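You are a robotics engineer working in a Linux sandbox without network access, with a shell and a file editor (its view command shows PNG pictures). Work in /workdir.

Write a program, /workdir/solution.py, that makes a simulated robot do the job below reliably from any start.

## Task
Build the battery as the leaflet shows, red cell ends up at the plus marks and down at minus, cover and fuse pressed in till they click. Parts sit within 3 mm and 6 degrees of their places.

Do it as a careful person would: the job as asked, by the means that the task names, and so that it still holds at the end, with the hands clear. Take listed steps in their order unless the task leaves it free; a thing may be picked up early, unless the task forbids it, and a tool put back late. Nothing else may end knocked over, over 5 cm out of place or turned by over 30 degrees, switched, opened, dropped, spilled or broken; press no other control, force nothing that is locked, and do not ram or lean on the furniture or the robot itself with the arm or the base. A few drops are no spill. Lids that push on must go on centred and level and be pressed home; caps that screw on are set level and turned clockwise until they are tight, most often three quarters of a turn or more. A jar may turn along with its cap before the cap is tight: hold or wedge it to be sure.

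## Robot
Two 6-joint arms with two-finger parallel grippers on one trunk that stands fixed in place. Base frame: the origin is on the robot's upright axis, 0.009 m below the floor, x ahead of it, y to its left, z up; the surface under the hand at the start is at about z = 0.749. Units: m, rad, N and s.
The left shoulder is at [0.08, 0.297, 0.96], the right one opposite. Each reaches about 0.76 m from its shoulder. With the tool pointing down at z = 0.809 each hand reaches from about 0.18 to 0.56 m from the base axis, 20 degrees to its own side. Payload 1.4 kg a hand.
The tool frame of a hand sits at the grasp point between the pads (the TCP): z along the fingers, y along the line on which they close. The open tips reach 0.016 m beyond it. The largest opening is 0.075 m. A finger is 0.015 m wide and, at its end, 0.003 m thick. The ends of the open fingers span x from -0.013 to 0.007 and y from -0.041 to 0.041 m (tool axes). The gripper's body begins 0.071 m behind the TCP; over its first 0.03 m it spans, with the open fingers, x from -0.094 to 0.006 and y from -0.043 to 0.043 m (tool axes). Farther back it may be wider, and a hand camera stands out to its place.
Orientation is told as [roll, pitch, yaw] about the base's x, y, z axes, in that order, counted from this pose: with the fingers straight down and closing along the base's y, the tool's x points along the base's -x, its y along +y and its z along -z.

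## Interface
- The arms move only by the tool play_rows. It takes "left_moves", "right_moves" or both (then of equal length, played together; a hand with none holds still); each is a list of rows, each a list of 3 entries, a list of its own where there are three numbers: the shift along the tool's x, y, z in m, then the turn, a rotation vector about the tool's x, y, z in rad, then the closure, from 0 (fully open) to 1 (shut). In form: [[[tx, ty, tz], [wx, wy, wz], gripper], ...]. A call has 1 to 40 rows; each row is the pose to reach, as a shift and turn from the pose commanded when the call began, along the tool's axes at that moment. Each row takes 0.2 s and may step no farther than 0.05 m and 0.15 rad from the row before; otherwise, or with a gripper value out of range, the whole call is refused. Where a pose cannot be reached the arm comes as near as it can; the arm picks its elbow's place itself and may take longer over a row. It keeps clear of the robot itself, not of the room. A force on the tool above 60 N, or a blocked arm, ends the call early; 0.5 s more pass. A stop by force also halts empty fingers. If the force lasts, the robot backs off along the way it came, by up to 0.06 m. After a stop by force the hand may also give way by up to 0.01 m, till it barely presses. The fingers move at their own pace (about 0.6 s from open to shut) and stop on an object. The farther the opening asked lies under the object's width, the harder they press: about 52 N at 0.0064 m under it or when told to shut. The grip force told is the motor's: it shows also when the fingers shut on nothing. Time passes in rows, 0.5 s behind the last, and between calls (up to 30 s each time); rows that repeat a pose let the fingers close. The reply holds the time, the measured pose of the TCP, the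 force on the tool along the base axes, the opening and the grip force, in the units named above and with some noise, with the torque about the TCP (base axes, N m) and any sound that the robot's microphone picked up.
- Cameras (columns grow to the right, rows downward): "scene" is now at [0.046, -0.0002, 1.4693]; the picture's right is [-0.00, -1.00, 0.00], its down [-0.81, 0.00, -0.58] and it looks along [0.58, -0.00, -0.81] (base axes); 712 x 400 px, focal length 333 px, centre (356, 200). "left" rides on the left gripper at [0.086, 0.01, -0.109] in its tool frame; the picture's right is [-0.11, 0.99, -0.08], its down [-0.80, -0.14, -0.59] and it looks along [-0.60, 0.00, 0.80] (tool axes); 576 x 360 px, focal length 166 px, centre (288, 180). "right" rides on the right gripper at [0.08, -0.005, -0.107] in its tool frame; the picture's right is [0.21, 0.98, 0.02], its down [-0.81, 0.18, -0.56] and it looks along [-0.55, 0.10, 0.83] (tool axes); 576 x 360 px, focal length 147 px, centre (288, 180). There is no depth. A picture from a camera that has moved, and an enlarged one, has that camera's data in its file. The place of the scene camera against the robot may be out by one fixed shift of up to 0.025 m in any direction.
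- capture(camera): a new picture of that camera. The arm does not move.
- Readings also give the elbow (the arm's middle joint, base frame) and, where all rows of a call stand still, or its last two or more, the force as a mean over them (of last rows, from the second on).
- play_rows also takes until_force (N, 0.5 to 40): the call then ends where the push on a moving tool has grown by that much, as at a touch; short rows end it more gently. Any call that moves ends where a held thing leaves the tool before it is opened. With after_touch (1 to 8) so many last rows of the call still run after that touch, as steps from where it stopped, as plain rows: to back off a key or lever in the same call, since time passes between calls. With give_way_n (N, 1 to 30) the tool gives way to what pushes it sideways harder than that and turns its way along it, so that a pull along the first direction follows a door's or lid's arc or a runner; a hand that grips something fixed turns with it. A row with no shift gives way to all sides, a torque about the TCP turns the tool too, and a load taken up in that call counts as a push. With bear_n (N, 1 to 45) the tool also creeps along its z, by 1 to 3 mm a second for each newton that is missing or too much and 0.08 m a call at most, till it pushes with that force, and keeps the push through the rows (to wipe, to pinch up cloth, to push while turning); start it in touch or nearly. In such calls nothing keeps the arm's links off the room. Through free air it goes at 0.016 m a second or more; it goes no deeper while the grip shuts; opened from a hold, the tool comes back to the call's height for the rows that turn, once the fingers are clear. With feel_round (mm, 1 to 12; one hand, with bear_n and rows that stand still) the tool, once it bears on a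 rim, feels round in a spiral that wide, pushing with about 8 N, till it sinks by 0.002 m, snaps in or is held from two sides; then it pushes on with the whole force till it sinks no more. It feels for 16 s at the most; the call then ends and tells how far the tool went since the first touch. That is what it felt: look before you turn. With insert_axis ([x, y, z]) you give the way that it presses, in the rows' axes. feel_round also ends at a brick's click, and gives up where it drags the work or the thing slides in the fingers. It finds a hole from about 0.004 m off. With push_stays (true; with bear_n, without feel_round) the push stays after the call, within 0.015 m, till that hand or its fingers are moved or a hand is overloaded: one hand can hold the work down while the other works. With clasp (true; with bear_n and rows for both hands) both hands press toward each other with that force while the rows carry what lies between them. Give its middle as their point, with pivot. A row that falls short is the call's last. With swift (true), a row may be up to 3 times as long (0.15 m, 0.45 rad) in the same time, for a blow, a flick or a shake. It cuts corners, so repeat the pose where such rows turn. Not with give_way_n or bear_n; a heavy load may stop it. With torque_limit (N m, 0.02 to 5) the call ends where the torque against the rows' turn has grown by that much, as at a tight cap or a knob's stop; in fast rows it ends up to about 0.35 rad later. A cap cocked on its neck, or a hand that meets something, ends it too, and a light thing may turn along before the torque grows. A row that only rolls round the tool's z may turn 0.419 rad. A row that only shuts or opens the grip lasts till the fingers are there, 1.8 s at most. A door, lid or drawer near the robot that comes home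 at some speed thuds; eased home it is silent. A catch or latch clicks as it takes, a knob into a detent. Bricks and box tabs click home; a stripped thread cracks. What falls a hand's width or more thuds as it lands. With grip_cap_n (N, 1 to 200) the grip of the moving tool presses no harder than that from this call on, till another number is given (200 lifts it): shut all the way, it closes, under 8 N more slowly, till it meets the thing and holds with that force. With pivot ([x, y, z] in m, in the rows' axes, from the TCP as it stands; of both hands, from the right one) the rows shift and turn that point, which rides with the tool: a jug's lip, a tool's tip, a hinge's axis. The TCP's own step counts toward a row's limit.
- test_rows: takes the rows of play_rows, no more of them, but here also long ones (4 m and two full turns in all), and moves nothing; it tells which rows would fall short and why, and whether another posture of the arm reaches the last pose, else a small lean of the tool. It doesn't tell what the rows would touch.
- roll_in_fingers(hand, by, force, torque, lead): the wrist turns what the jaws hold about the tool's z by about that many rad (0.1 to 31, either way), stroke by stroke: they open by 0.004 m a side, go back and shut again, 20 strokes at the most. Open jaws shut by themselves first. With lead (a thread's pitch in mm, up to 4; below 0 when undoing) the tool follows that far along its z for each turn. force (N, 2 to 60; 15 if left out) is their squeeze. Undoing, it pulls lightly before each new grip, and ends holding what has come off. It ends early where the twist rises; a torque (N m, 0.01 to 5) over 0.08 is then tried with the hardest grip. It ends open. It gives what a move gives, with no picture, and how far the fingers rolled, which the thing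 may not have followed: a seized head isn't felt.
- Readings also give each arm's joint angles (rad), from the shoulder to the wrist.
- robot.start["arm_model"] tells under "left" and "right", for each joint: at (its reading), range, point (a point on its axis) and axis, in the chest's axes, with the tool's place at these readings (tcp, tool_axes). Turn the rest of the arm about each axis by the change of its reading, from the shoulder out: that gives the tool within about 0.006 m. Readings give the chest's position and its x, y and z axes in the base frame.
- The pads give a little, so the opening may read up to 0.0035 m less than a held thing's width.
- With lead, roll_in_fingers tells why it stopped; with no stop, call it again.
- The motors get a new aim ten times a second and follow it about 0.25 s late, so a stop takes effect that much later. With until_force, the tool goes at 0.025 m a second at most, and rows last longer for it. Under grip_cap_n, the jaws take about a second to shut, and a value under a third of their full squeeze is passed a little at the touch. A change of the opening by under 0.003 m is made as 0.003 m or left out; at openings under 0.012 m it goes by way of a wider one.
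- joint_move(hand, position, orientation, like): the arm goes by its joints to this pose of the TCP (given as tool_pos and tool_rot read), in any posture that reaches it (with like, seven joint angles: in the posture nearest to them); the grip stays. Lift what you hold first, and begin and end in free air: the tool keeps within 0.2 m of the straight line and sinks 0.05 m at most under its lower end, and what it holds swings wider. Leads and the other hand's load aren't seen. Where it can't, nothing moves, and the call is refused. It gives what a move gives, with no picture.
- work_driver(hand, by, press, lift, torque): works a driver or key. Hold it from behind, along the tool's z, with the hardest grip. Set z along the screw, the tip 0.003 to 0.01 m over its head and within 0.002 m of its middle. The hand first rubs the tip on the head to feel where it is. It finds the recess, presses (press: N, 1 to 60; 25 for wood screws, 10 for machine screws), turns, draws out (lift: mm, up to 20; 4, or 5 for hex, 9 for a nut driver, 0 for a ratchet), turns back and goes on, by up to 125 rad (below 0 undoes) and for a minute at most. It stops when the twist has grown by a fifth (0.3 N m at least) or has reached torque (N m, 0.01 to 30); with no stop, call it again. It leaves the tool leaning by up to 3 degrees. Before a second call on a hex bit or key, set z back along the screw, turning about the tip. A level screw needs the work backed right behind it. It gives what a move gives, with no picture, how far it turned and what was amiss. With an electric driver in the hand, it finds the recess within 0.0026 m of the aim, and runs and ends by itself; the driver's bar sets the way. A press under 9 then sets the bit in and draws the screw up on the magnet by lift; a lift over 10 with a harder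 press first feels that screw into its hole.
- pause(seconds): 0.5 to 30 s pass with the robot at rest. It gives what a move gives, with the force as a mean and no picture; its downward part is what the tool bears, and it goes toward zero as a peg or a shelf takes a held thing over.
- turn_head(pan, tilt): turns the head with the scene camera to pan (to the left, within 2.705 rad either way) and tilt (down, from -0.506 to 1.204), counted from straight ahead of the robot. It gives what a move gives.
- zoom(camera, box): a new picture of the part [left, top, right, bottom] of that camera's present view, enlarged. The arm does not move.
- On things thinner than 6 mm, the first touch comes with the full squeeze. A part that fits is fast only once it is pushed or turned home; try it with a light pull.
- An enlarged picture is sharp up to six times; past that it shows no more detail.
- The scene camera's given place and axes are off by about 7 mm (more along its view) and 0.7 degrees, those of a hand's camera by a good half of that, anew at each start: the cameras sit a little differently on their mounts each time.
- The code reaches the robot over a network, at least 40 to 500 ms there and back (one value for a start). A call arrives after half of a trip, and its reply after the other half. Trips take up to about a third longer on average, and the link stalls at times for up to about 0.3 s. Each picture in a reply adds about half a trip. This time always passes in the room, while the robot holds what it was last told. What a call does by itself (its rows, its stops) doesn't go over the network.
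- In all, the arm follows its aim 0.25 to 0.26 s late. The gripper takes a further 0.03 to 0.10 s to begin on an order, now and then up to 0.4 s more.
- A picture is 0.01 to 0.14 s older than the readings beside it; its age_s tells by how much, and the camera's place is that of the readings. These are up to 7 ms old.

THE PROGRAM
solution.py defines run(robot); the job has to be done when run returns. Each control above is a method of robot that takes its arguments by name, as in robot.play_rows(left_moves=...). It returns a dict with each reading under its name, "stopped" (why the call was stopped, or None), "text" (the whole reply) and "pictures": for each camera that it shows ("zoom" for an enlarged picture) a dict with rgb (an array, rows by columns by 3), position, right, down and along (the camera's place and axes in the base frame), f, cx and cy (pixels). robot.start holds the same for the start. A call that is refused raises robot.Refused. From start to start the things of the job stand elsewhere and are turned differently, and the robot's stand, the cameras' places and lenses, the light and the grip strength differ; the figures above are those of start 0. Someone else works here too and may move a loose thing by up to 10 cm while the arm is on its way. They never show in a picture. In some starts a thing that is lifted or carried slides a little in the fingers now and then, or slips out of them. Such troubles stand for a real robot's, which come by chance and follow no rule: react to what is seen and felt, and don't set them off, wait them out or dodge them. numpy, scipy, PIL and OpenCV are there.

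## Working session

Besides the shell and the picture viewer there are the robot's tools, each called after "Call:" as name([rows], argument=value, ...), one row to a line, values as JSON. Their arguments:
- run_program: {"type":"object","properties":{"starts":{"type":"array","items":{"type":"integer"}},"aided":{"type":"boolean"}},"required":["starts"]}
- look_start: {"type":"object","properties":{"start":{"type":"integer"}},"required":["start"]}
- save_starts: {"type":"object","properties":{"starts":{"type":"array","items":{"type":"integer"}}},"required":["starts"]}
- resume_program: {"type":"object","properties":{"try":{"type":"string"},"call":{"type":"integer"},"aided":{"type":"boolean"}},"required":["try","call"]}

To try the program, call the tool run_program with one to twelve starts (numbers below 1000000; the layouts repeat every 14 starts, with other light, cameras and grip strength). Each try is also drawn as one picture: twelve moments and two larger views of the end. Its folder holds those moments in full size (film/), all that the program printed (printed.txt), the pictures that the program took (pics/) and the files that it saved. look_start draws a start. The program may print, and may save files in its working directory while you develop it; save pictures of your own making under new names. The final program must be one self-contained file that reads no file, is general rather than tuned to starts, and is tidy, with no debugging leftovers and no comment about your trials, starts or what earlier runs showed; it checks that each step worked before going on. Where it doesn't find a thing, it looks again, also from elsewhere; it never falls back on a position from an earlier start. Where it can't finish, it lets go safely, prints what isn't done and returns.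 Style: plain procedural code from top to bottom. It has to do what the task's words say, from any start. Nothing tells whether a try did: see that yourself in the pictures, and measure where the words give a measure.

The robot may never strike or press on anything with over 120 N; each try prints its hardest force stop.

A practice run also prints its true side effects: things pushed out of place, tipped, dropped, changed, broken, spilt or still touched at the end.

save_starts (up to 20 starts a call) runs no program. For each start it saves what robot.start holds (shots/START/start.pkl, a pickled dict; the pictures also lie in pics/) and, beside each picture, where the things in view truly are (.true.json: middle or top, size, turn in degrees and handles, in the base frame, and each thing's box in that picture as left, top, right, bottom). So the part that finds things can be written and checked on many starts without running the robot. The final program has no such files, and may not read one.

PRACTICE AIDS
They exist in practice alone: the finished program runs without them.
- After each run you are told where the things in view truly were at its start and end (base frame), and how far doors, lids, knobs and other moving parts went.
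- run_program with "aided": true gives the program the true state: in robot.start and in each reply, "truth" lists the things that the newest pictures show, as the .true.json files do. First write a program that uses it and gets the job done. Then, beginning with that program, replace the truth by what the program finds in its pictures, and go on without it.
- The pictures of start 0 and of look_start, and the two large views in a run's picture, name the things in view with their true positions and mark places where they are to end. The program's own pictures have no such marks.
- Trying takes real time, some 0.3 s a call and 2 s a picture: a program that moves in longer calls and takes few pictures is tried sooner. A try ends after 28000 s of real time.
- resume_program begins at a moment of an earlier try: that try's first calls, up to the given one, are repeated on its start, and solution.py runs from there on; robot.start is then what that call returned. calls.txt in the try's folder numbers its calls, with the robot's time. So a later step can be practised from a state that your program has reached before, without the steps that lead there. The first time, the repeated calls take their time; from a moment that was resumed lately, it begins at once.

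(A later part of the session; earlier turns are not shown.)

```bash
cd /workdir && cat src/5_shapes.py src/6_find.py
```

```text
# ---------------------------------------------------------------- shapes

# A part's y runs along the battery and its z points up as it is built in; a cell's z points to its red end.

def prism(x, y, radius, low, high):
    return np.vstack([circle(x, y, z, radius, 12)[:, :3] for z in (low, high)])


def block(x, y, dx, dy, low, high):
    return corners((x - dx, y - dy, low), (x + dx, y + dy, high))


BOARD_THICKNESS, HANDLE_V, HANDLE_TOP = 12.0, 289.0, 36.0
COVER_TOP, SOCKET_TOP = 68.8, 76.9
FIXTURES = ([block(0, 0, 23.5, 56.5, 0, BASE_TOP), block(0, 0, 26.5, 59.5, 0, 17.5), block(0, 0, 33, 66, 0, 6),
             block(0, 64, 8, 5, 0, 14), block(-100, -180, 6, 13, 0, 8), block(0, 0, 140, 300, -BOARD_THICKNESS, 0)]
            + [block(0, v, 58, 5, HANDLE_TOP - 8, HANDLE_TOP) for v in (-HANDLE_V, HANDLE_V)]
            + [block(u, v, 25, 4, 0, 8) for u in (-20, 70) for v in (-146, -234)]
            + [prism(u, v + 50 * k, 14, 0, 14) for u, v, n in ((-110, 105, 4), (-65, 130, 3), (-20, 105, 3)) for k in range(n)])
SOLIDS = {"cell": [prism(0, 0, 9, -32.2, 32.2)],
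          "spacer": [block(0, 0, 23.5, 56.5, 0, 10.5), prism(0, 33, 2, 10.5, 17.5), prism(0, -33, 2, 10.5, 17.5)],
          "contact board": [block(0, 0, 21, 54, 0, 1.6), block(0, 0, 8, 16, 1.6, 10.6)],
          "cover": [block(0, 0, 26.0, 59.2, 0, COVER_TOP), block(0, 0, 6.05, 13.1, COVER_TOP, SOCKET_TOP)],
          "fuse": [block(0, 0, 2.3, 9.4, 7, 18.9), block(0, 4.8, 0.45, 2.6, 0, 7), block(0, -4.8, 0.45, 2.6, 0, 7)]}
# For each kind: the height of its origin when built in, and how much higher it begins to engage,
# clears all that is built before it, and is in far enough to be let go.
SEATS = {"cell": (36.6, 21.9, 65.0, 17.0), "spacer": (61.5, 8.0, 8.0, 3.5), "contact board": (72.0, 7.0, 7.0, 3.5),
         "cover": (18.0, 54.0, 66.0, 5.0), "fuse": (87.9, 7.0, 7.0, 6.4)}
TEAL, ORANGE, GREEN, BLUE = np.array([[-0.7, 0.7, 0], [0.8, -0.4, -0.4], [-0.5, 1, -0.5], [-0.4, -0.4, 0.8]])
ANY = np.zeros(3)


def outward(outline, eye, middle):
    """Turns the outline's directions so that, seen from the eye, the middle is on its inside."""
    sign = np.sign((np.cross(outline[:, 3:6], eye - outline[:, :3]) * (outline[:, :3] - middle)).sum(1))
    return np.c_[outline[:, :3], outline[:, 3:6] * sign[:, None], outline[:, 6:]]


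def block_outline(solid, eye, step, change, creases=False):
    ends, lines = (solid.min(0), solid.max(0)), []
    facing = eye < ends[0], eye > ends[1]
    for axis, i, j in itertools.product(range(3), (0, 1), (0, 1)):
        a, b = (axis + 1) % 3, (axis + 2) % 3
        points = np.array(ends)
        points[:, a], points[:, b] = ends[i][a], ends[j][b]
        if facing[i][a] != facing[j][b] or (creases and facing[i][a]):
            lines.append(line(*points, step, ANY if facing[i][a] == facing[j][b] else change))
    return outward(np.vstack(lines), eye, solid.mean(0))


def cell_outline(eye):
    near_end, edge = np.sign(eye[2]), np.arccos(9 / max(norm(eye[:2]), 10))
    lines = []
    for side in (-1, 1):
        x, y, _ = rz(heading(eye) + side * edge) @ [9, 0, 0]
        lines += [line((x, y, -31), (x, y, 24), 3, -TEAL), line((x, y, 25), (x, y, 31.5), 3, TEAL)]
        rim = circle(0, 0, 32.25 * side, 8.75, 24, TEAL * side)
        toward = rim[:, :2] @ eye[:2] > 0
        lines.append(rim[~toward if side == near_end and abs(eye[2]) > 32.5 else toward])
    band = circle(0, 0, 24.5, 9, 24, -TEAL)
    disc = circle(0, 0, 32.5 * near_end, 4.0 if near_end > 0 else 7.2, 16, -TEAL * near_end)
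    return np.vstack([outward(np.vstack(lines), eye, np.zeros(3)), outward(disc, eye, (0, 0, 32.5 * near_end)),
                      outward(band[band[:, :2] @ unit(eye[:2]) > 2], eye, (0, 0, -1000))])


def part_outline(part, eye):
    """The edges that the part shows to an eye at this place in its own frame."""
    kind, solids = part["kind"], SOLIDS[part["kind"]]
    if kind == "cell":
        return cell_outline(eye)
    if kind == "spacer":
        return np.vstack([block_outline(solids[0], eye, 4, -ORANGE)]
                         + [circle(u, v, 10.5, 6.15, 10, (1, 0, -0.5)) for u, v in POCKETS])
    if kind == "contact board":
        return np.vstack([block_outline(solids[0], eye, 3, -GREEN), block_outline(solids[1], eye, 3, (0, 1, 0))]
                         + [rectangle(u, v, 1.7, 3.8, 8.2, 5, GREEN) for u in (-14.6, 14.6) for v in range(-40, 41, 20)])
    if kind == "cover":
        return np.vstack([block_outline(solids[0], eye, 4, ANY, True), block_outline(solids[1], eye, 2, ANY, True),
                          rectangle(0, 0, SOCKET_TOP, 2.0, 9.0, 2, BRIGHTER)])
    metal = (-1, 0, 0.5) if 0 < within(KIT["board"], part["pose"][0])[2] < 5 else ANY
    return np.vstack([block_outline(solids[0], eye, 1.5, -BLUE)] + [block_outline(s, eye, 1.5, metal) for s in solids[1:]])


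def solids_of(parts):
    return [at(part["pose"], solid) for part in parts for solid in SOLIDS[part["kind"]]]


def fixtures(sunk=0.0):
    return [at(KIT["board"], solid - sunk * UP) for solid in FIXTURES]


def others(part):
    return [other for other in KIT["loose"] + KIT["built"] if other is not part]


def built(kind):
    return [part for part in KIT["built"] if part["kind"] == kind]


def finger(side, opening, sections):
    return np.array([(x, side * (opening / 2 + y), z) for z, low, high, thick in sections for x in (low, high) for y in (0, thick)])


def gripper_solids(hand, opening):
    """The fingers, the body and the camera, in the tool's frame."""
    sections = [(TIP[2], -0.0065, 0.006, 0.003), (-0.012, -0.034, 0.007, 0.008), (-0.055, -0.095, 0.008, 0.024), (-0.075, -0.095, 0.008, 0.026)]
    camera, axes = ARM[hand]["mount"]
    return ([finger(side, opening, piece) for piece in (sections[:2], sections[1:]) for side in (-1, 1)]
            + [corners((-0.095, -0.046, -0.18), (0.008, 0.046, -0.064)), camera + corners((-0.013, -0.013, -0.025), (0.013, 0.013, 0)) @ axes.T])


def arm_solids(hand, camera):
    """What of this arm can stand in the way of that camera."""
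    q, (p, R) = ARM[hand]["q"], true_pose(hand)
    solids = [p + solid @ R.T for solid in gripper_solids(hand, ARM[hand]["width"])]
    if camera == hand:
        return solids[:5]
    joint = shoulder(hand)
    for length, angle in ((UPPER_ARM, q[1]), (FOREARM, q[1] + q[2] - CRANK), (WRIST, q[1:4].sum())):
        axes = rz(q[0]) @ ry(angle)
        solids.append(joint + corners((-0.045, -0.045, -0.04), (0.045, 0.045, length + 0.04)) @ axes.T)
        joint = joint + length * axes[:, 2]
    return solids


def hidden(eye, points, solids, behind=False):
    """Which points have one of the convex solids between them and the eye, or also behind them."""
    rays = eye - points
    rays /= np.linalg.norm(rays, axis=1, keepdims=True)
    out = np.zeros(len(points), bool)
    for solid in solids:
        if np.linalg.norm(np.cross(solid.mean(0) - points, rays), axis=1).min() > norm(np.ptp(solid, axis=0)) * 0.7:
            continue
        planes = ConvexHull(solid).equations
        rate = rays @ planes[:, :3].T + 1e-12
        t = -(points @ planes[:, :3].T + planes[:, 3] + 2e-4) / rate
        enter, leave = np.where(rate < 0, t, -1).max(1), np.where(rate > 0, t, 9).min(1)
        out |= (leave > enter) & (behind | (leave > 0)) & (enter < np.linalg.norm(eye - points, axis=1))
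    return out


def middle_of(part):
    return at(part["pose"], SOLIDS[part["kind"]][0].mean(0))


def on_board(points):
    return np.all(np.abs(within(KIT["board"], points)[..., :2]) < (140, 300), axis=-1)


def floor_height(points):
    """The height of the battery, the board or the table under these points."""
    on_battery = np.all(np.abs(within(KIT["board"], points)[..., :2]) < (26, 59), axis=-1)
    battery = SEATS["cover"][0] + COVER_TOP if built("cover") else BASE_TOP
    return KIT["board"][0][2] + KIT["scale"] * (battery * on_battery - BOARD_THICKNESS * ~on_board(points))


# ---------------------------------------------------------------- finding and measuring the parts

FLAT, ON_SIDE, ON_END, UPSIDE_DOWN = np.eye(3), ry(np.pi / 2), rx(np.pi / 2), ry(np.pi)
FACES = {"cell": [FLAT, UPSIDE_DOWN, ON_SIDE], "spacer": [FLAT], "contact board": [FLAT],
         "cover": [FLAT, ON_SIDE, ON_END], "fuse": [ON_SIDE, UPSIDE_DOWN, FLAT, ON_END]}
ON_RAILS = ("spacer", "contact board")
SEARCH = {"cell": (4, 2.0, 26), "spacer": (14, 2.0, 32), "contact board": (20, 2.2, 42), "cover": (18, 3.0, 48),
          "fuse": (4, 1.0, 7)}    # the size of the patch of colour, and the step and span of the search around it
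LYING = (0.003, 0.003, 0.0003, 0.01, 0.01, 0.08)    # how far a part may be from where it is thought to be
PROPPED = (0.004, 0.004, 0.003, 0.06, 0.06, 0.08)
STANDING_PROUD = (0.0007, 0.0007, 0.006, 0.02, 0.02, 0.015)
ASKEW = (0.004, 0.004, 0.004, 0.15, 0.15, 0.15)
IN_FINGERS = (0.003, 0.0006, 0.003, 0.015, 0.08, 0.015)
HEAD_SWAY = np.array([0.0005] * 3 + [0.001] * 3)
JOINT_SWAY = np.array([0.003, 0.003, 0.004, 0.006, 0.006, 0.006])


def screens(view, parts):
    return fixtures(sunk=1.5) + solids_of(parts) + [solid for hand in ARM for solid in arm_solids(hand, view["camera"])]


def visible_outline(view, part):
    outline = part_outline(part, within(part["pose"], view["pose"][0]))
    return outline, ~hidden(view["pose"][0], at(part["pose"], outline[:, :3]), screens(view, others(part) + [part]))


def visible_marks(view, part=None):
    """The outlines by which a camera is set right: the board's landmarks, and the cover once it is on."""
    eye = view["pose"][0]
    outline = np.vstack([placed(landmarks(view), KIT["board"])]
                        + [placed(part_outline(cover, within(cover["pose"], eye)), cover["pose"]) for cover in built("cover")])
    return outline, ~hidden(eye, outline[:, :3], screens(view, others(part) + [part] * bool(part)))


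def fit_part(views, part, spread, reaches=(6, 4, 3, 2), slack=False, holder=None):
    """Fits the part's pose to the pictures; pose and spread are in the base frame, or in that of the hand that holds it.

    With slack, the cameras are set right as well. Gives the pose, the corrections of the arms' joints, and the
    numbers of the part's outline points that were met and missed. The holder's own camera doesn't judge the distance.
    """
    pieces = []
    for k, view in enumerate(views):
        pieces += [(k, True, *visible_outline(view, part))] + ([(k, False, *visible_marks(view, part))] if slack else [])
    grip = holder and compose(invert(true_pose(holder)), part["pose"])

    def model(x):
        pose, moved, farther = nudged(part["pose"], x), list(views), np.zeros((len(views), 3))
        for k, y in enumerate(x[7:].reshape(-1, 6)):
            camera = views[k]["camera"]
            if camera == "scene":
                moved[k] = dict(views[k], pose=nudged(views[k]["pose"], y))
                continue
            tool = true_pose(camera, views[k]["q"] + y)
            moved[k] = dict(views[k], pose=hand_camera(camera, tool))
            if camera == holder:
                pose = compose(tool, compose((x[:3], turn(x[3:6])), grip))
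                farther[k] = x[6] * unit(middle_of(part) - views[k]["pose"][0])
        return [(moved[k], placed(outline, shifted(pose, farther[k])) if own else outline, seen) for k, own, outline, seen in pieces]

    sways = [HEAD_SWAY if view["camera"] == "scene" else JOINT_SWAY for view in views if slack]
    x, _, shown, hits = fit_edges(model, np.concatenate([spread, [0.01], *sways]), reaches)
    own = np.concatenate([np.full(len(outline), own) for _, own, outline, _ in pieces])
    pose = compose((x[:3], turn(x[3:6])), grip) if holder else nudged(part["pose"], x)
    corrections = {view["camera"]: y for view, y in zip(views, x[7:].reshape(-1, 6)) if view["camera"] in ARM}
    return pose, corrections, (hits & own).sum(), (shown & own & ~hits).sum()


def likeness(view, kind):
    """How much each pixel has the colour of this kind of part."""
    r, g, b = np.moveaxis(view["image"] + 12, -1, 0)
    if kind == "cell":
        return np.minimum((g - r) / (g + r), 0.5) * (b - r > 0.4 * (g - r)) * (b - r < 1.45 * (g - r))
    if kind == "cover":
        return -np.log(np.clip(view["image"].max(-1), 40, 150))
    if kind == "contact board":
        return np.maximum((g - np.maximum(r, b)) / (g + b), -0.03)
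    return (r - g) / (r + g) if kind == "spacer" else (b - g) / (b + g + 60)


def covered(view, solids, margin):
    """The pixels that these solids take up."""
    mask = np.zeros(view["image"].shape[:2], np.uint8)
    for solid in solids:
        cv2.fillConvexPoly(mask, cv2.convexHull(np.clip(project(view, solid), -9999, 9999).astype(np.int32)), 1)
    return cv2.dilate(mask, np.ones((2 * margin + 1,) * 2, np.uint8)) > 0


def likely_places(views, kind, size, height):
    """A grid at this height (mm) over board and table: its points, and how each stands out in the kind's colour."""
    u, v = np.meshgrid(np.arange(-300, 420, 2.0), np.arange(-540, 600, 2.0))
    points = at(KIT["board"], np.stack([u, v, 0 * u], -1))
    points[..., 2] = floor_height(points) + height * KIT["scale"]
    odds = np.where((np.abs(u) < 155) & (np.abs(v) < 315), 1.0, 0.6)
    values = []
    for view in views:
        blur = size * KIT["scale"] * view["f"] / norm(view["pose"][0] - KIT["board"][0])
        image = likeness(view, kind)
        if kind != "fuse":
            image[covered(view, fixtures()[:2] * (kind != "cell") + solids_of(others(None)), 3)] = np.median(image)
        image = cv2.GaussianBlur(image, (0, 0), blur)
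        image -= cv2.morphologyEx(image, cv2.MORPH_OPEN, np.ones((2 * int(4 * blur) + 1,) * 2, np.uint8))
        pixels = project(view, points)
        values.append(sample(image, pixels) * in_picture(view, pixels, 3 * blur))
    return points.reshape(-1, 3), (odds * np.max(values, 0)).ravel()


def try_poses(view, part, places, face, step):
    """The part in its likeliest poses with its middle at one of the places, on this face and turned any way."""
    middle = SOLIDS[part["kind"]][0].mean(0)
    eye, found = view["pose"][0], []
    turns = np.radians(np.arange(0, 360 if abs(face[2, 2]) < 0.5 else 5 if part["kind"] == "cell" else 180, 5))
    for R in [rz(angle) @ face for angle in turns]:
        pose = at((places.mean(0), R), -middle), R
        outline = placed(part_outline(dict(part, pose=pose), within(pose, eye)), pose)
        outline = outline[~hidden(eye, outline[:, :3], solids_of([dict(part, pose=pose)]))][::2]
        across = np.cross(outline[:, 3:6], unit(eye - pose[0]))
        across *= 0.7 * step * KIT["scale"] / (np.linalg.norm(across, axis=1, keepdims=True) + 1e-9)
        across = project(view, outline[:, :3] + across) - project(view, outline[:, :3])
        pixels = project(view, outline[:, :3] + (places - places.mean(0))[:, None])
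        scores = (contrast(view, outline, pixels, across) - 0.3).sum(1)
        found.append((scores.max(), shifted(pose, places[scores.argmax()] - places.mean(0))))
    poses = [pose for _, pose in sorted(found, key=lambda f: -f[0])]
    return [dict(part, pose=pose) for pose in poses[:3] + [pose for pose in poses if pose[1][:, 2] @ poses[0][1][:, 2] < -0.8][:1]]


def checked(views, part, sides=()):
    """The part with its pose refined from above and also scored from the side, or None if it is not there."""
    spread = PROPPED if part["kind"] in ON_RAILS or part.get("propped") else LYING
    pose, _, met, missed = fit_part([best_view(views, part["pose"][0])], part, spread, (5, 4, 3, 3))
    if met < max(20, (4 if part["kind"] in ON_RAILS else 1.7) * missed):
        return None
    part["pose"] = pose
    if any(norm(middle_of(part) - middle_of(other)) < 0.012 for other in others(part) if other["kind"] == part["kind"]):
        return None
    sides = sorted((view for view in sides if in_picture(view, project(view, middle_of(part)))), key=lambda view: norm(view["pose"][0] - pose[0]))
    more = fit_part(sides[:1], part, spread, (9, 4, 3, 3))[2:] if sides and part["kind"] != "cell" else (0, 0)
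    part.update(met=met + more[0], missed=missed + more[1])
    return part


def resting_height(kind, R):
    """How high (mm) the middle of the part's main body is when it lies turned so."""
    heights = [(solid @ R.T)[:, 2] for solid in SOLIDS[kind]]
    return heights[0].mean() - np.concatenate(heights).min()


def best_view(views, point):
    return min(views, key=lambda view: np.abs(project(view, point) / view["image"].shape[1::-1] - 0.5).max())


def find_part(views, sides, kind, tries):
    """One more part of this kind than those that are known, or None."""
    size, step, span = SEARCH[kind]
    level = resting_height(kind, FACES[kind][0])
    points, values = likely_places(views, kind, size, level)
    u, v = np.meshgrid(*[np.arange(-span, span, step)] * 2)
    found = []
    for _ in range(tries):
        peak = points[values.argmax()]
        values[np.linalg.norm(points - peak, axis=1) < 1.3 * span * KIT["scale"]] = 0
        view = best_view(views, peak)
        for face in FACES[kind]:
            height = resting_height(kind, face) + (6 if kind in ON_RAILS else 0)
            places = on_level(view, project(view, peak), peak[2] + (height - level) * KIT["scale"])
            places = places + np.c_[u.ravel(), v.ravel(), 0 * u.ravel()] * KIT["scale"]
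            places[:, 2] = floor_height(places) + height * KIT["scale"]
            found += [checked(views, part, sides) for part in try_poses(view, {"kind": kind}, places, face, step)]
            best = max(filter(None, found), key=lambda part: part["met"] - 2 * part["missed"], default=None)
            sure = best is not None and best["met"] > (2.5 if kind == "cell" else 4) * best["missed"]
            if sure and kind == "cell" and face is UPSIDE_DOWN:
                break
        if sure:
            break
    return best


def forget(part):
    for name in ("loose", "built"):
        KIT[name] = [other for other in KIT[name] if other is not part]


def missing(kind):
    return sum(part["kind"] == kind for part in others(None)) < (len(POCKETS) if kind == "cell" else 1)


def align_board(view):
    """Follows a small shift of the board in a picture from the head. Tells if its landmarks were met."""
    outline = landmarks(view)
    seen = visible_marks(view)[1][:len(outline)]
    x, _, shown, hits = fit_edges(lambda x: [(view, placed(outline, slid(KIT["board"], x)), seen)], (0.003, 0.003, 0.01), (10, 4, 3, 2))
    put_board(slid(KIT["board"], x))
    return hits.sum() > 0.55 * shown.sum()


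def correct_arm(view, correction):
    hand = view["camera"]
    ARM[hand]["local"] = ARM[hand]["local"] + correction
    view["pose"] = hand_camera(hand, true_pose(hand, view["q"]))


def align_hand(view):
    """Sets a hand's camera right by what it sees of the board."""
    hand, marks = view["camera"], visible_marks(view)
    correct_arm(view, fit_edges(lambda x: [(dict(view, pose=hand_camera(hand, true_pose(hand, view["q"] + x))), *marks)],
                                2 * JOINT_SWAY, (max(9, 0.04 * view["f"]), 4, 3, 2))[0])


def survey(robot, wide):
    """Pictures from the head of the board and its surroundings, or, if wide, of all the table within reach."""
    tiles = [(0, 0), (0, 215), (0, -215)] + wide * [(u, v) for u in (0, 250) for v in range(-430, 431, 215) if u or abs(v) > 215]
    views = [look(robot, "scene", at(KIT["board"], corners((u - 240, v - 150, 0), (u + 190, v + 150, 0)))) for u, v in tiles]
    return views if align_board(views[0]) else None


def side_views(robot):
    """Pictures of the board from the resting hands."""
    views = [look(robot, hand, at(KIT["board"], [(u, side * v, z) for u in (-120, 140) for v in (0, 270) for z in (0, 70)]))
             for hand, side in SIDE.items()]
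    for view in views:
        align_hand(view)
    return views


def seek_missing(views, sides):
    for kind, tries in (("spacer", 2), ("contact board", 2), ("cell", 8), ("cover", 8), ("spacer", 10), ("contact board", 10), ("fuse", 12)):
        while missing(kind):
            part = find_part(views, sides, kind, tries)
            if part is None:
                break
            KIT["loose"].append(part)
            print("found", kind, within(KIT["board"], middle_of(part)).round(), part["pose"][1][:, 2].round(2), part["met"], part["missed"])  # DEV


def take_stock(robot, wide=False):
    """Brings the list of loose parts up to date: the known ones are checked, the missing ones sought."""
    views = survey(robot, wide) or (find_board(robot) and survey(robot, wide))
    if not views:
        return False
    for part in list(KIT["loose"]):
        if checked(views, part) is None:
            print("lost", part["kind"], within(KIT["board"], middle_of(part)).round())  # DEV
            forget(part)
    if any(map(missing, SOLIDS)):
        seek_missing(views, side_views(robot) + KIT.pop("near_views", []))
    return True
```

```bash
cd /workdir && cat src/7_plan.py src/9_job.py
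```

```text
# ---------------------------------------------------------------- planning

MAP_CORNER, MAP_SIZE = np.array([0.0, -0.75]), (900, 1500)
CLEARANCES = ((1, np.inf), (2, 8.0), (4, 2.5), (7, 0.8), (12, 0.2))    # what it costs to come nearer than so many mm
TRUNK = [corners((-0.1, -0.6, 0.0), (0.165, 0.6, 0.88)), corners((-0.1, -0.4, 0.0), (0.135, 0.4, 0.99))]
SPARE_SPOTS = [(75, 185), (75, 130), (88, 60), (88, 0), (88, -60), (-90, -115), (-60, -110), (-95, -240), (-120, 60), (-120, -30)]


def map_cells(points):
    return np.clip(np.round((points[:, :2] - MAP_CORNER) * 1000).astype(np.int32), 0, np.subtract(MAP_SIZE, 1))


def height_maps(parts):
    """The heights of all that is in the way, on a millimetre grid, widened by each of the clearances."""
    heights = np.full(MAP_SIZE, KIT["board"][0][2] - KIT["scale"] * BOARD_THICKNESS, np.float32)
    leaflet = at(KIT["home"], block(230, 0, 70, 200, 0, 300))
    for solid in sorted(fixtures() + solids_of(parts) + [leaflet] + TRUNK, key=lambda solid: solid[:, 2].max()):
        cv2.fillConvexPoly(heights, cv2.convexHull(map_cells(solid)[:, ::-1].astype(np.int32)), solid[:, 2].max())
    return [cv2.dilate(heights, cv2.getStructuringElement(cv2.MORPH_ELLIPSE, (2 * r + 1,) * 2)) for r, _ in CLEARANCES]


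def crowding(maps, pose, cloud):
    """What it costs to have these points, given in the frame of the pose, so near to other things."""
    points = pose[0] + cloud @ pose[1].T
    (i, j), z, worst = map_cells(points).T, points[:, 2] + 0.001, 0.0
    for heights, (_, cost) in zip(maps[::-1], CLEARANCES[::-1]):
        under = heights[i, j] > z
        if not under.any():
            break
        i, j, z, worst = i[under], j[under], z[under], cost
    return worst


def skin(solid, step):
    """Points all over a convex solid."""
    points = [solid]
    for a, b, c in solid[ConvexHull(solid).simplices]:
        n = 1 + int(max(norm(b - a), norm(c - a), norm(c - b)) / step)
        i, j = np.triu_indices(n + 1)
        points.append(a + np.outer(i / n, b - a) + np.outer(1 - j / n, c - a))
    points = np.vstack(points)
    return points[np.unique(np.round(points / step), axis=0, return_index=True)[1]]


@functools.lru_cache(maxsize=None)
def gripper_cloud(hand, opening):
    """Points on the gripper, in the tool's frame, at an opening in whole millimetres."""
    solids = gripper_solids(hand, opening / 1000)
    return np.vstack([skin(s, 0.002) for s in solids[:2]] + [skin(s, 0.007) for s in solids[2:4]]
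                     + [skin(s + 0.003 * np.sign(s - s.mean(0)), 0.011) for s in solids[4:]])


def part_cloud(kind):
    return np.vstack([skin(solid, 5.0) for solid in SOLIDS[kind]]) * KIT["scale"]


def grasp(point, axes, pad, width, cost=0.0, spare=14):
    """A grasp in the part's frame, with the given point of the pads (tool frame, m) at the part's point (mm)."""
    width = width * KIT["scale"]
    return {"pose": (np.multiply(point, KIT["scale"]) - axes @ pad, axes), "width": width, "cost": cost,
            "opening": round(min(1000 * width + spare, 1000 * FULL_OPENING))}


def mid_pad(depth):
    """The middle of the pads, so many millimetres from their ends."""
    return TIP + np.array([0, 0, -depth]) / 1000


def pad_corner(axes, way):
    """The end of the pads that reaches farthest that way."""
    return TIP + np.array([6.2 * np.clip(6 * axes[:, 0] @ way, -1, 1), 0, 0]) / 1000


def leaning(bearing, degrees):
    return [tool_axes(bearing, np.radians(lean)) for lean in degrees]


def grasps_of(kind):
    upright, across = (-20, -10, 0, 10, 20, 30, 40), np.pi / 2
    if kind == "cell":
        return ([grasp(end @ [0, 0, 32.5 - down], end @ R, mid_pad(depth), 18, cost)
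                 for end in (FLAT, UPSIDE_DOWN) for down, depth, cost in ((7, 5.5, 0.6), (12, 9, 0.0))
                 for R in leaning(0, (-50, -44, -15, 0, 10, 20, 30, 40, 52, 58))]
                + [grasp((0, 0, 0), R, mid_pad(6), 18) for R in leaning(0, (-120, -90, -60, 60, 90, 120))])
    if kind == "spacer":
        return [grasp((0, v, 7), R, mid_pad(4.5), 47, abs(v) / 30) for v in (0, -22, 22, -42, 42) for R in leaning(across, upright)]
    if kind == "contact board":
        return [grasp(4 * R[:, 2] * [1, 1, 0] + [0, 0, 2.6], R, pad_corner(R, -UP), width)
                for bearing, width in ((0, 32), (across, 16)) for R in leaning(bearing, upright)]
    if kind == "cover":
        return ([grasp((0, 0, COVER_TOP - 14), R, mid_pad(9), 52.5, 0, 16) for R in leaning(across, upright)]
                + [grasp((0, v, COVER_TOP - 14), R, mid_pad(9), 52.5, 3, 16) for v in (-44, 44) for R in leaning(across, (-45, 0, 25, 50))]
                + [grasp(4 * R[:, 2] * [1, 1, 0] + [0, 0, COVER_TOP + 1.2], R, pad_corner(R, -UP), 26.2, 1.5)
                   for R in leaning(0, (-41, -36, 0, 15, 30, 45, 52, 58, 70, 80, 89))]
                + [grasp((-21, 0, COVER_TOP / 2), ON_SIDE.T @ R, mid_pad(7), COVER_TOP, 4, 10)
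                   for bearing in (-across, across) for R in leaning(bearing, upright)])
    flat = (56, 60, 75, 90, 105, 120, 130, 138, -42, -50, -60, -75, -90, -105, -120, -124)
    return ([grasp((2.4 * np.sign(R[0, 2]), 0, 13 - 4.5 * R[2, 2]), R, pad_corner(R, (np.sign(R[0, 2]), 0, 0)), 18.8, 0, 12) for R in leaning(0, flat)]
            + [grasp((0, 0, 14), R, mid_pad(4), 18.8, 0, 12) for R in leaning(0, (-15, 0, 15, 30, 160, 180, 200))]
            + [grasp((0, 0, 6), R, pad_corner(R, UP), 15.1, 2, 12) for R in leaning(0, (146, 160, 180, 200, 215, 228, 234))])


def twins(kind, pose):
    """The poses in which the part looks the same as in this one."""
    n = 24 if kind == "cell" else 2
    return [(pose[0], pose[1] @ rz(2 * np.pi * k / n)) for k in range(n)]


def backed(pose, distance=0.012, rise=0.0):
    """The tool drawn back along its fingers, and raised."""
    return pose[0] - distance * pose[1][:, 2] + rise * UP, pose[1]


def pose_cost(maps, hand, pose, opening, rise=0.025):
    """How awkward it is to bring the tool to this pose; infinite where it can't be done."""
    if pose[1][2, 2] > -0.45:
        return np.inf
    q = motor_angles(hand, pose)
    margin = joint_margin(q)
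    if margin > 0.02:
        margin = min(margin, joint_margin(motor_angles(hand, shifted(pose, rise * UP))))
    if margin <= 0.02:
        return np.inf
    cloud = gripper_cloud(hand, opening)
    cost = crowding(maps, pose, cloud)
    if cost < np.inf:
        cost = max(cost, crowding(maps, backed(pose), cloud))
    return cost + 0.05 / margin + 3 * (1 + pose[1][2, 2]) + 0.3 * (q[4] ** 2 + q[5] ** 2)


def stand(maps, kind, pose, drops, rise=0.025):
    """For each hand and grasp, the best way to hold the part in this pose: (cost, twin, height of letting go)."""
    table = {}
    for hand, (k, hold) in itertools.product(SIDE, enumerate(grasps_of(kind))):
        ways = []
        for twin in twins(kind, pose):
            tool = compose(twin, hold["pose"])
            if abs(tool[1][2, 1]) < 0.3 and tool[1][2, 2] < -0.45 and joint_margin(inverse(hand, tool)) > -0.1:
                ways += [(pose_cost(maps, hand, shifted(tool, drop * UP), hold["opening"], rise - drop) + price, twin, drop)
                         for drop, price in drops]
        best = min(ways, key=lambda way: way[0], default=(np.inf,))
        if best[0] < np.inf:
            table[hand, k] = (best[0] + hold["cost"] / 2 + 0.5 * KIT["failed"].count((kind, hand, k)), *best[1:])
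    return table


def spare_poses(maps, part):
    """Free places on the board where the part can be put down to be taken afresh."""
    kind, cloud, poses = part["kind"], part_cloud(part["kind"]), []
    middle = SOLIDS[kind][0].mean(0)
    faces = {"cell": [FLAT, UPSIDE_DOWN, ON_SIDE], "cover": [FLAT, ON_SIDE], "fuse": [ON_SIDE, UPSIDE_DOWN]}.get(kind, [FLAT])
    for (u, v), face in itertools.product(SPARE_SPOTS, faces):
        for angle in np.radians(np.arange(0, 360 if face is ON_SIDE else 30 if kind == "cell" else 180, 90 if kind == "cell" else 30)):
            R = KIT["board"][1] @ rz(angle) @ face
            pose = at((at(KIT["board"], (u, v, resting_height(kind, face))), R), -middle), R
            if crowding(maps, pose, cloud) < 0.5:
                poses.append(pose)
    return poses


def best_link(a, b):
    """The cheapest hand and grasp that serve in both tables: (cost, key)."""
    return min(((a[key][0] + b[key][0], key) for key in a if key in b), default=(np.inf, None))


def plan_move(part, goal, regrasp):
    """The first pick and place on the cheapest way to the goal's table, or, with no goal, to a free place."""
    kind, maps = part["kind"], height_maps(others(part))
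    tables = [stand(maps, kind, part["pose"], [(0, 0)]), goal or {}]
    if regrasp:
        drops = [(0, 0), (0.007, 3)] if kind == "fuse" else [(0, 0)]
        tables += [stand(maps, kind, pose, drops) for pose in spare_poses(maps, part)]
    best, open_ends = {0: (0.0, None, None)}, [0]
    while open_ends:
        i = min(open_ends, key=lambda n: best[n][0])
        open_ends.remove(i)
        if i == 1 or (i and goal is None):
            cost, j, (hand, k) = best[i]
            return {"cost": cost, "part": part, "hand": hand, "number": k, "grasp": grasps_of(kind)[k], "from": tables[0][hand, k][1],
                    "to": tables[j][hand, k][1], "drop": tables[j][hand, k][2], "last": j == 1}
        picks = {key: way for key, way in tables[i].items() if not way[2]}
        for j in range(1, len(tables)):
            cost, key = best_link(picks, tables[j])
            if best[i][0] + cost + 2 < best.get(j, (np.inf,))[0]:
                best[j] = (best[i][0] + cost + 2, *(best[i][1:] if i else (j, key)))
                open_ends += [j] * (j not in open_ends)
    return None


# ---------------------------------------------------------------- the job

WORKING_DISTANCE = 0.39
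CLICKING = ("cover", "fuse")


def build_order(robot):
    """The leaflet's steps as (kind, seat on the board): back row, then front row, each with its plus marks first."""
    view, redness = look_at(robot, "scene", at(KIT["board"], (LABEL_U, 0, 0))), []
    for u, v in POCKETS:
        r, g, _ = np.median(sample(view["image"], project(view, at(KIT["board"], circle(LABEL_U + u, v, 0.7, 7)[None, :, :3])))[0], axis=0)
        redness.append((r - g) / (r + g + 1))
    plus = [(k % 2 == 1) == (np.median(redness[1::2]) > np.median(redness[::2])) for k in range(len(POCKETS))]
    order = sorted(range(len(POCKETS)), key=lambda k: (-POCKETS[k][0], not plus[k]))
    return ([("cell", ((*POCKETS[k], SEATS["cell"][0]), FLAT if plus[k] else UPSIDE_DOWN)) for k in order]
            + [(kind, ((0, 0, SEATS[kind][0]), FLAT)) for kind in ("spacer", "contact board", "cover", "fuse")])


def seat_pose(kind, seat):
    if kind == "fuse":
        cover = built("cover")[0]["pose"]
        return at(cover, (0, 0, SOCKET_TOP - SEATS[kind][1])), rz(heading(cover[1][:, 0]))
    return at(KIT["board"], seat[0]), KIT["board"][1] @ seat[1]


def look_from_elsewhere(robot):
    """Seeks the missing parts all over the table, and with the hands' cameras behind what hides them from the head."""
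    take_stock(robot, wide=True)
    for hand, side in SIDE.items():
        if any(map(missing, SOLIDS)):
            ARM[hand]["opening"] = FULL_OPENING
            travel(robot, hand, (at(KIT["board"], (70, -40 * side, 200)), tool_axes(-1.3 * side, 0.5)))
            views = [look(robot, hand, at(KIT["board"], corners((-60, v - 90, 0), (170, v + 90, 0)))) for v in (0, 170 * side)]
            align_hand(views[0])
            seek_missing([dict(view, pose=views[0]["pose"]) for view in views], ())
            go_to_rest(robot, hand)


def plan_step(kind, seat):
    pose = seat_pose(kind, seat)
    drops = [(0, 0), (0.006, 0.3), (0.013, 0.6)] if kind == "cell" else [(0, 0), (0.003, 1)]
    goal = stand(height_maps(others(None)), kind, pose, drops, SEATS[kind][1] * KIT["scale"] + 0.015)
    parts = [part for part in KIT["loose"] if part["kind"] == kind]
    parts = [part for part in parts if part["pose"][1][2, 2] * pose[1][2, 2] > -0.5] or parts * (not missing(kind))
    plans = list(filter(None, [plan_move(part, goal, False) for part in parts]))
    if not any(plan["cost"] < 9 for plan in plans):
        plans = filter(None, [plan_move(part, goal, True) for part in parts])
    return min(plans, key=lambda plan: plan["cost"], default=None)


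def carry_out(robot, plan):
    """One pick and place, from rest to rest. Tells if the part went into its seat."""
    hand, part = plan["hand"], plan["part"]
    print("PLAN", part["kind"], hand, round(plan["cost"], 1), plan["last"], plan["drop"], plan["number"], round(plan["grasp"]["width"], 3), within(KIT["board"], plan["from"][0]).round(), within(KIT["board"], plan["to"][0]).round())  # DEV
    worked = take(robot, plan)
    if worked and not plan["last"]:
        put_down(robot, plan)
    elif worked:
        worked = insert(robot, plan)
        if part["kind"] == "fuse":
            go_to_rest(robot, OTHER[hand])
        if worked or not holding(hand, plan["grasp"]):
            print("let go", worked, ARM[hand]["width"])  # DEV
            let_go(robot, hand, plan["grasp"]["opening"])
        else:
            put_aside(robot, plan)
    if not worked:
        KIT["failed"].append((part["kind"], hand, plan["number"]))
    go_to_rest(robot, hand)
    return worked and plan["last"]


def height_over_seat(robot, part, seat):
    """How high (mm) the part stands over its seat; None if it isn't there, and infinite if it is askew."""
    entry, enough = SEATS[part["kind"]][1::2]
    part["pose"] = seat
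    views = close_views(robot, ("scene", *SIDE), part, middle_of(part))
    if not refit(views, part, STANDING_PROUD, odds=1.3):
        start_from_best(views, part, [shifted(seat, rise * KIT["scale"] * UP) for rise in np.linspace(0, min(entry, 22), 4)], ASKEW)
        if not refit(views, part, ASKEW):
            return None
    off = (part["pose"][0] - seat[0]) / KIT["scale"]
    tilt = norm(part["pose"][1][:, 2] - seat[1][:, 2])
    print("SEATED", part["kind"], off.round(1), np.degrees(tilt).round(1))  # DEV
    return off[2] if norm(off[:2]) < 2.5 and off[2] < enough + 1 and tilt < (0.5 if part["kind"] == "fuse" else 0.07) else np.inf


def settle(robot, part, seat, clicks):
    """Checks the part in its seat and presses it home where that is needed. Tells if it is home."""
    clicking = part["kind"] in CLICKING
    for presses in range(4):
        height = height_over_seat(robot, part, seat)
        if height is None or height == np.inf:
            break
        if height < 1.8 and (not clicking or KIT["clicks"] > clicks or presses == 3):
            part["silent"] = clicking and KIT["clicks"] == clicks
            return True
        if presses < 3:
            press_home(robot, part, (55 if clicking else 15) + 15 * min(presses, 1))
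    print("The", part["kind"], "is not in its seat.")
    part["propped"] = True
    return False


def start_up(robot):
    """Finds the kit board and calibrates by it. Tells if that worked."""
    set_up(robot)
    for hand in SIDE:
        renew_aim(robot, hand)
    glide(robot, {hand: [rest_angles(hand)] for hand in SIDE})
    for pan, tilt in ((-0.1, 1.0), (0.2, 0.9), (-0.4, 0.9), (0.0, 1.15)):
        robot.turn_head(pan=pan, tilt=tilt)
        KIT["camera"] = camera_pose(robot.capture(camera="scene")["pictures"]["scene"])
        if find_board(robot):
            sight_fingers(robot)
            return sight_board(robot, LABEL_VIEWS) or (find_board(robot) and sight_board(robot, LABEL_VIEWS))
    return False


def clear_the_way(robot, goal):
    """Puts on the board the loose parts that it would run into on its way to the goal."""
    for _ in range(5):
        take_stock(robot)
        reach = within(KIT["board"], goal[0])[0]
        strays = [part for part in KIT["loose"] if not on_board(middle_of(part))
                  and np.all(np.abs(within(KIT["board"], middle_of(part))[:2] - (reach / 2, 0)) < (175 + abs(reach) / 2, 315))]
        plan = next(filter(None, (plan_move(part, None, True) for part in strays)), None)
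        if plan is None:
            return
        carry_out(robot, plan)


def move_board(robot, goal, tolerance):
    """Slides the board to the goal. Tells if it is there."""
    for _ in range(3):
        clear_the_way(robot, goal)
        slide_board(robot, goal, tolerance / 2)
        print("BOARD", ((KIT["board"][0] - goal[0]) * 1000).round(1), np.degrees(turn_vector(KIT["board"][1] @ goal[1].T)).round(1))  # DEV
        if norm((KIT["board"][0] - goal[0])[:2]) < tolerance:
            return True
    return False


def build(robot):
    """Takes the leaflet's steps in turn, as far as they can be done. Gives those that are left."""
    steps, tries = build_order(robot)[len(KIT["built"]):], 0
    while steps and tries < 10:
        dev_save(len(KIT["built"]))  # DEV
        plan = take_stock(robot) and plan_step(*steps[0])
        if not plan:
            look_from_elsewhere(robot)
            plan = plan_step(*steps[0])
        tries, clicks = tries + (1 if plan else 4), KIT["clicks"]
        if plan and carry_out(robot, plan) and settle(robot, plan["part"], plan["to"], clicks):
            forget(plan["part"])
            KIT["built"].append(plan["part"])
            steps, tries = steps[1:], 0
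            KIT["failed"].clear()
    return steps


def run(robot):
    if not start_up(robot):
        print("Not done: the kit board was not found, and nothing is built.")
        return
    KIT["home"] = home = KIT["board"]
    dev_save("start")  # DEV
    move_board(robot, shifted(home, home[1][:, 0] * (WORKING_DISTANCE - home[0][0])), 0.02)
    sight_board(robot, LABEL_VIEWS[-1:])
    faults = ["the " + kind + " is not built in" for kind, _ in build(robot)]
    faults += ["no click was heard from the " + part["kind"] for part in KIT["built"] if part["silent"]]
    dev_save("built")  # DEV
    if not move_board(robot, home, 0.01):
        faults.append("the kit board is not quite back in its place")
    print("Not done: " + "; ".join(faults) + "." if faults else "The battery is built.")
```

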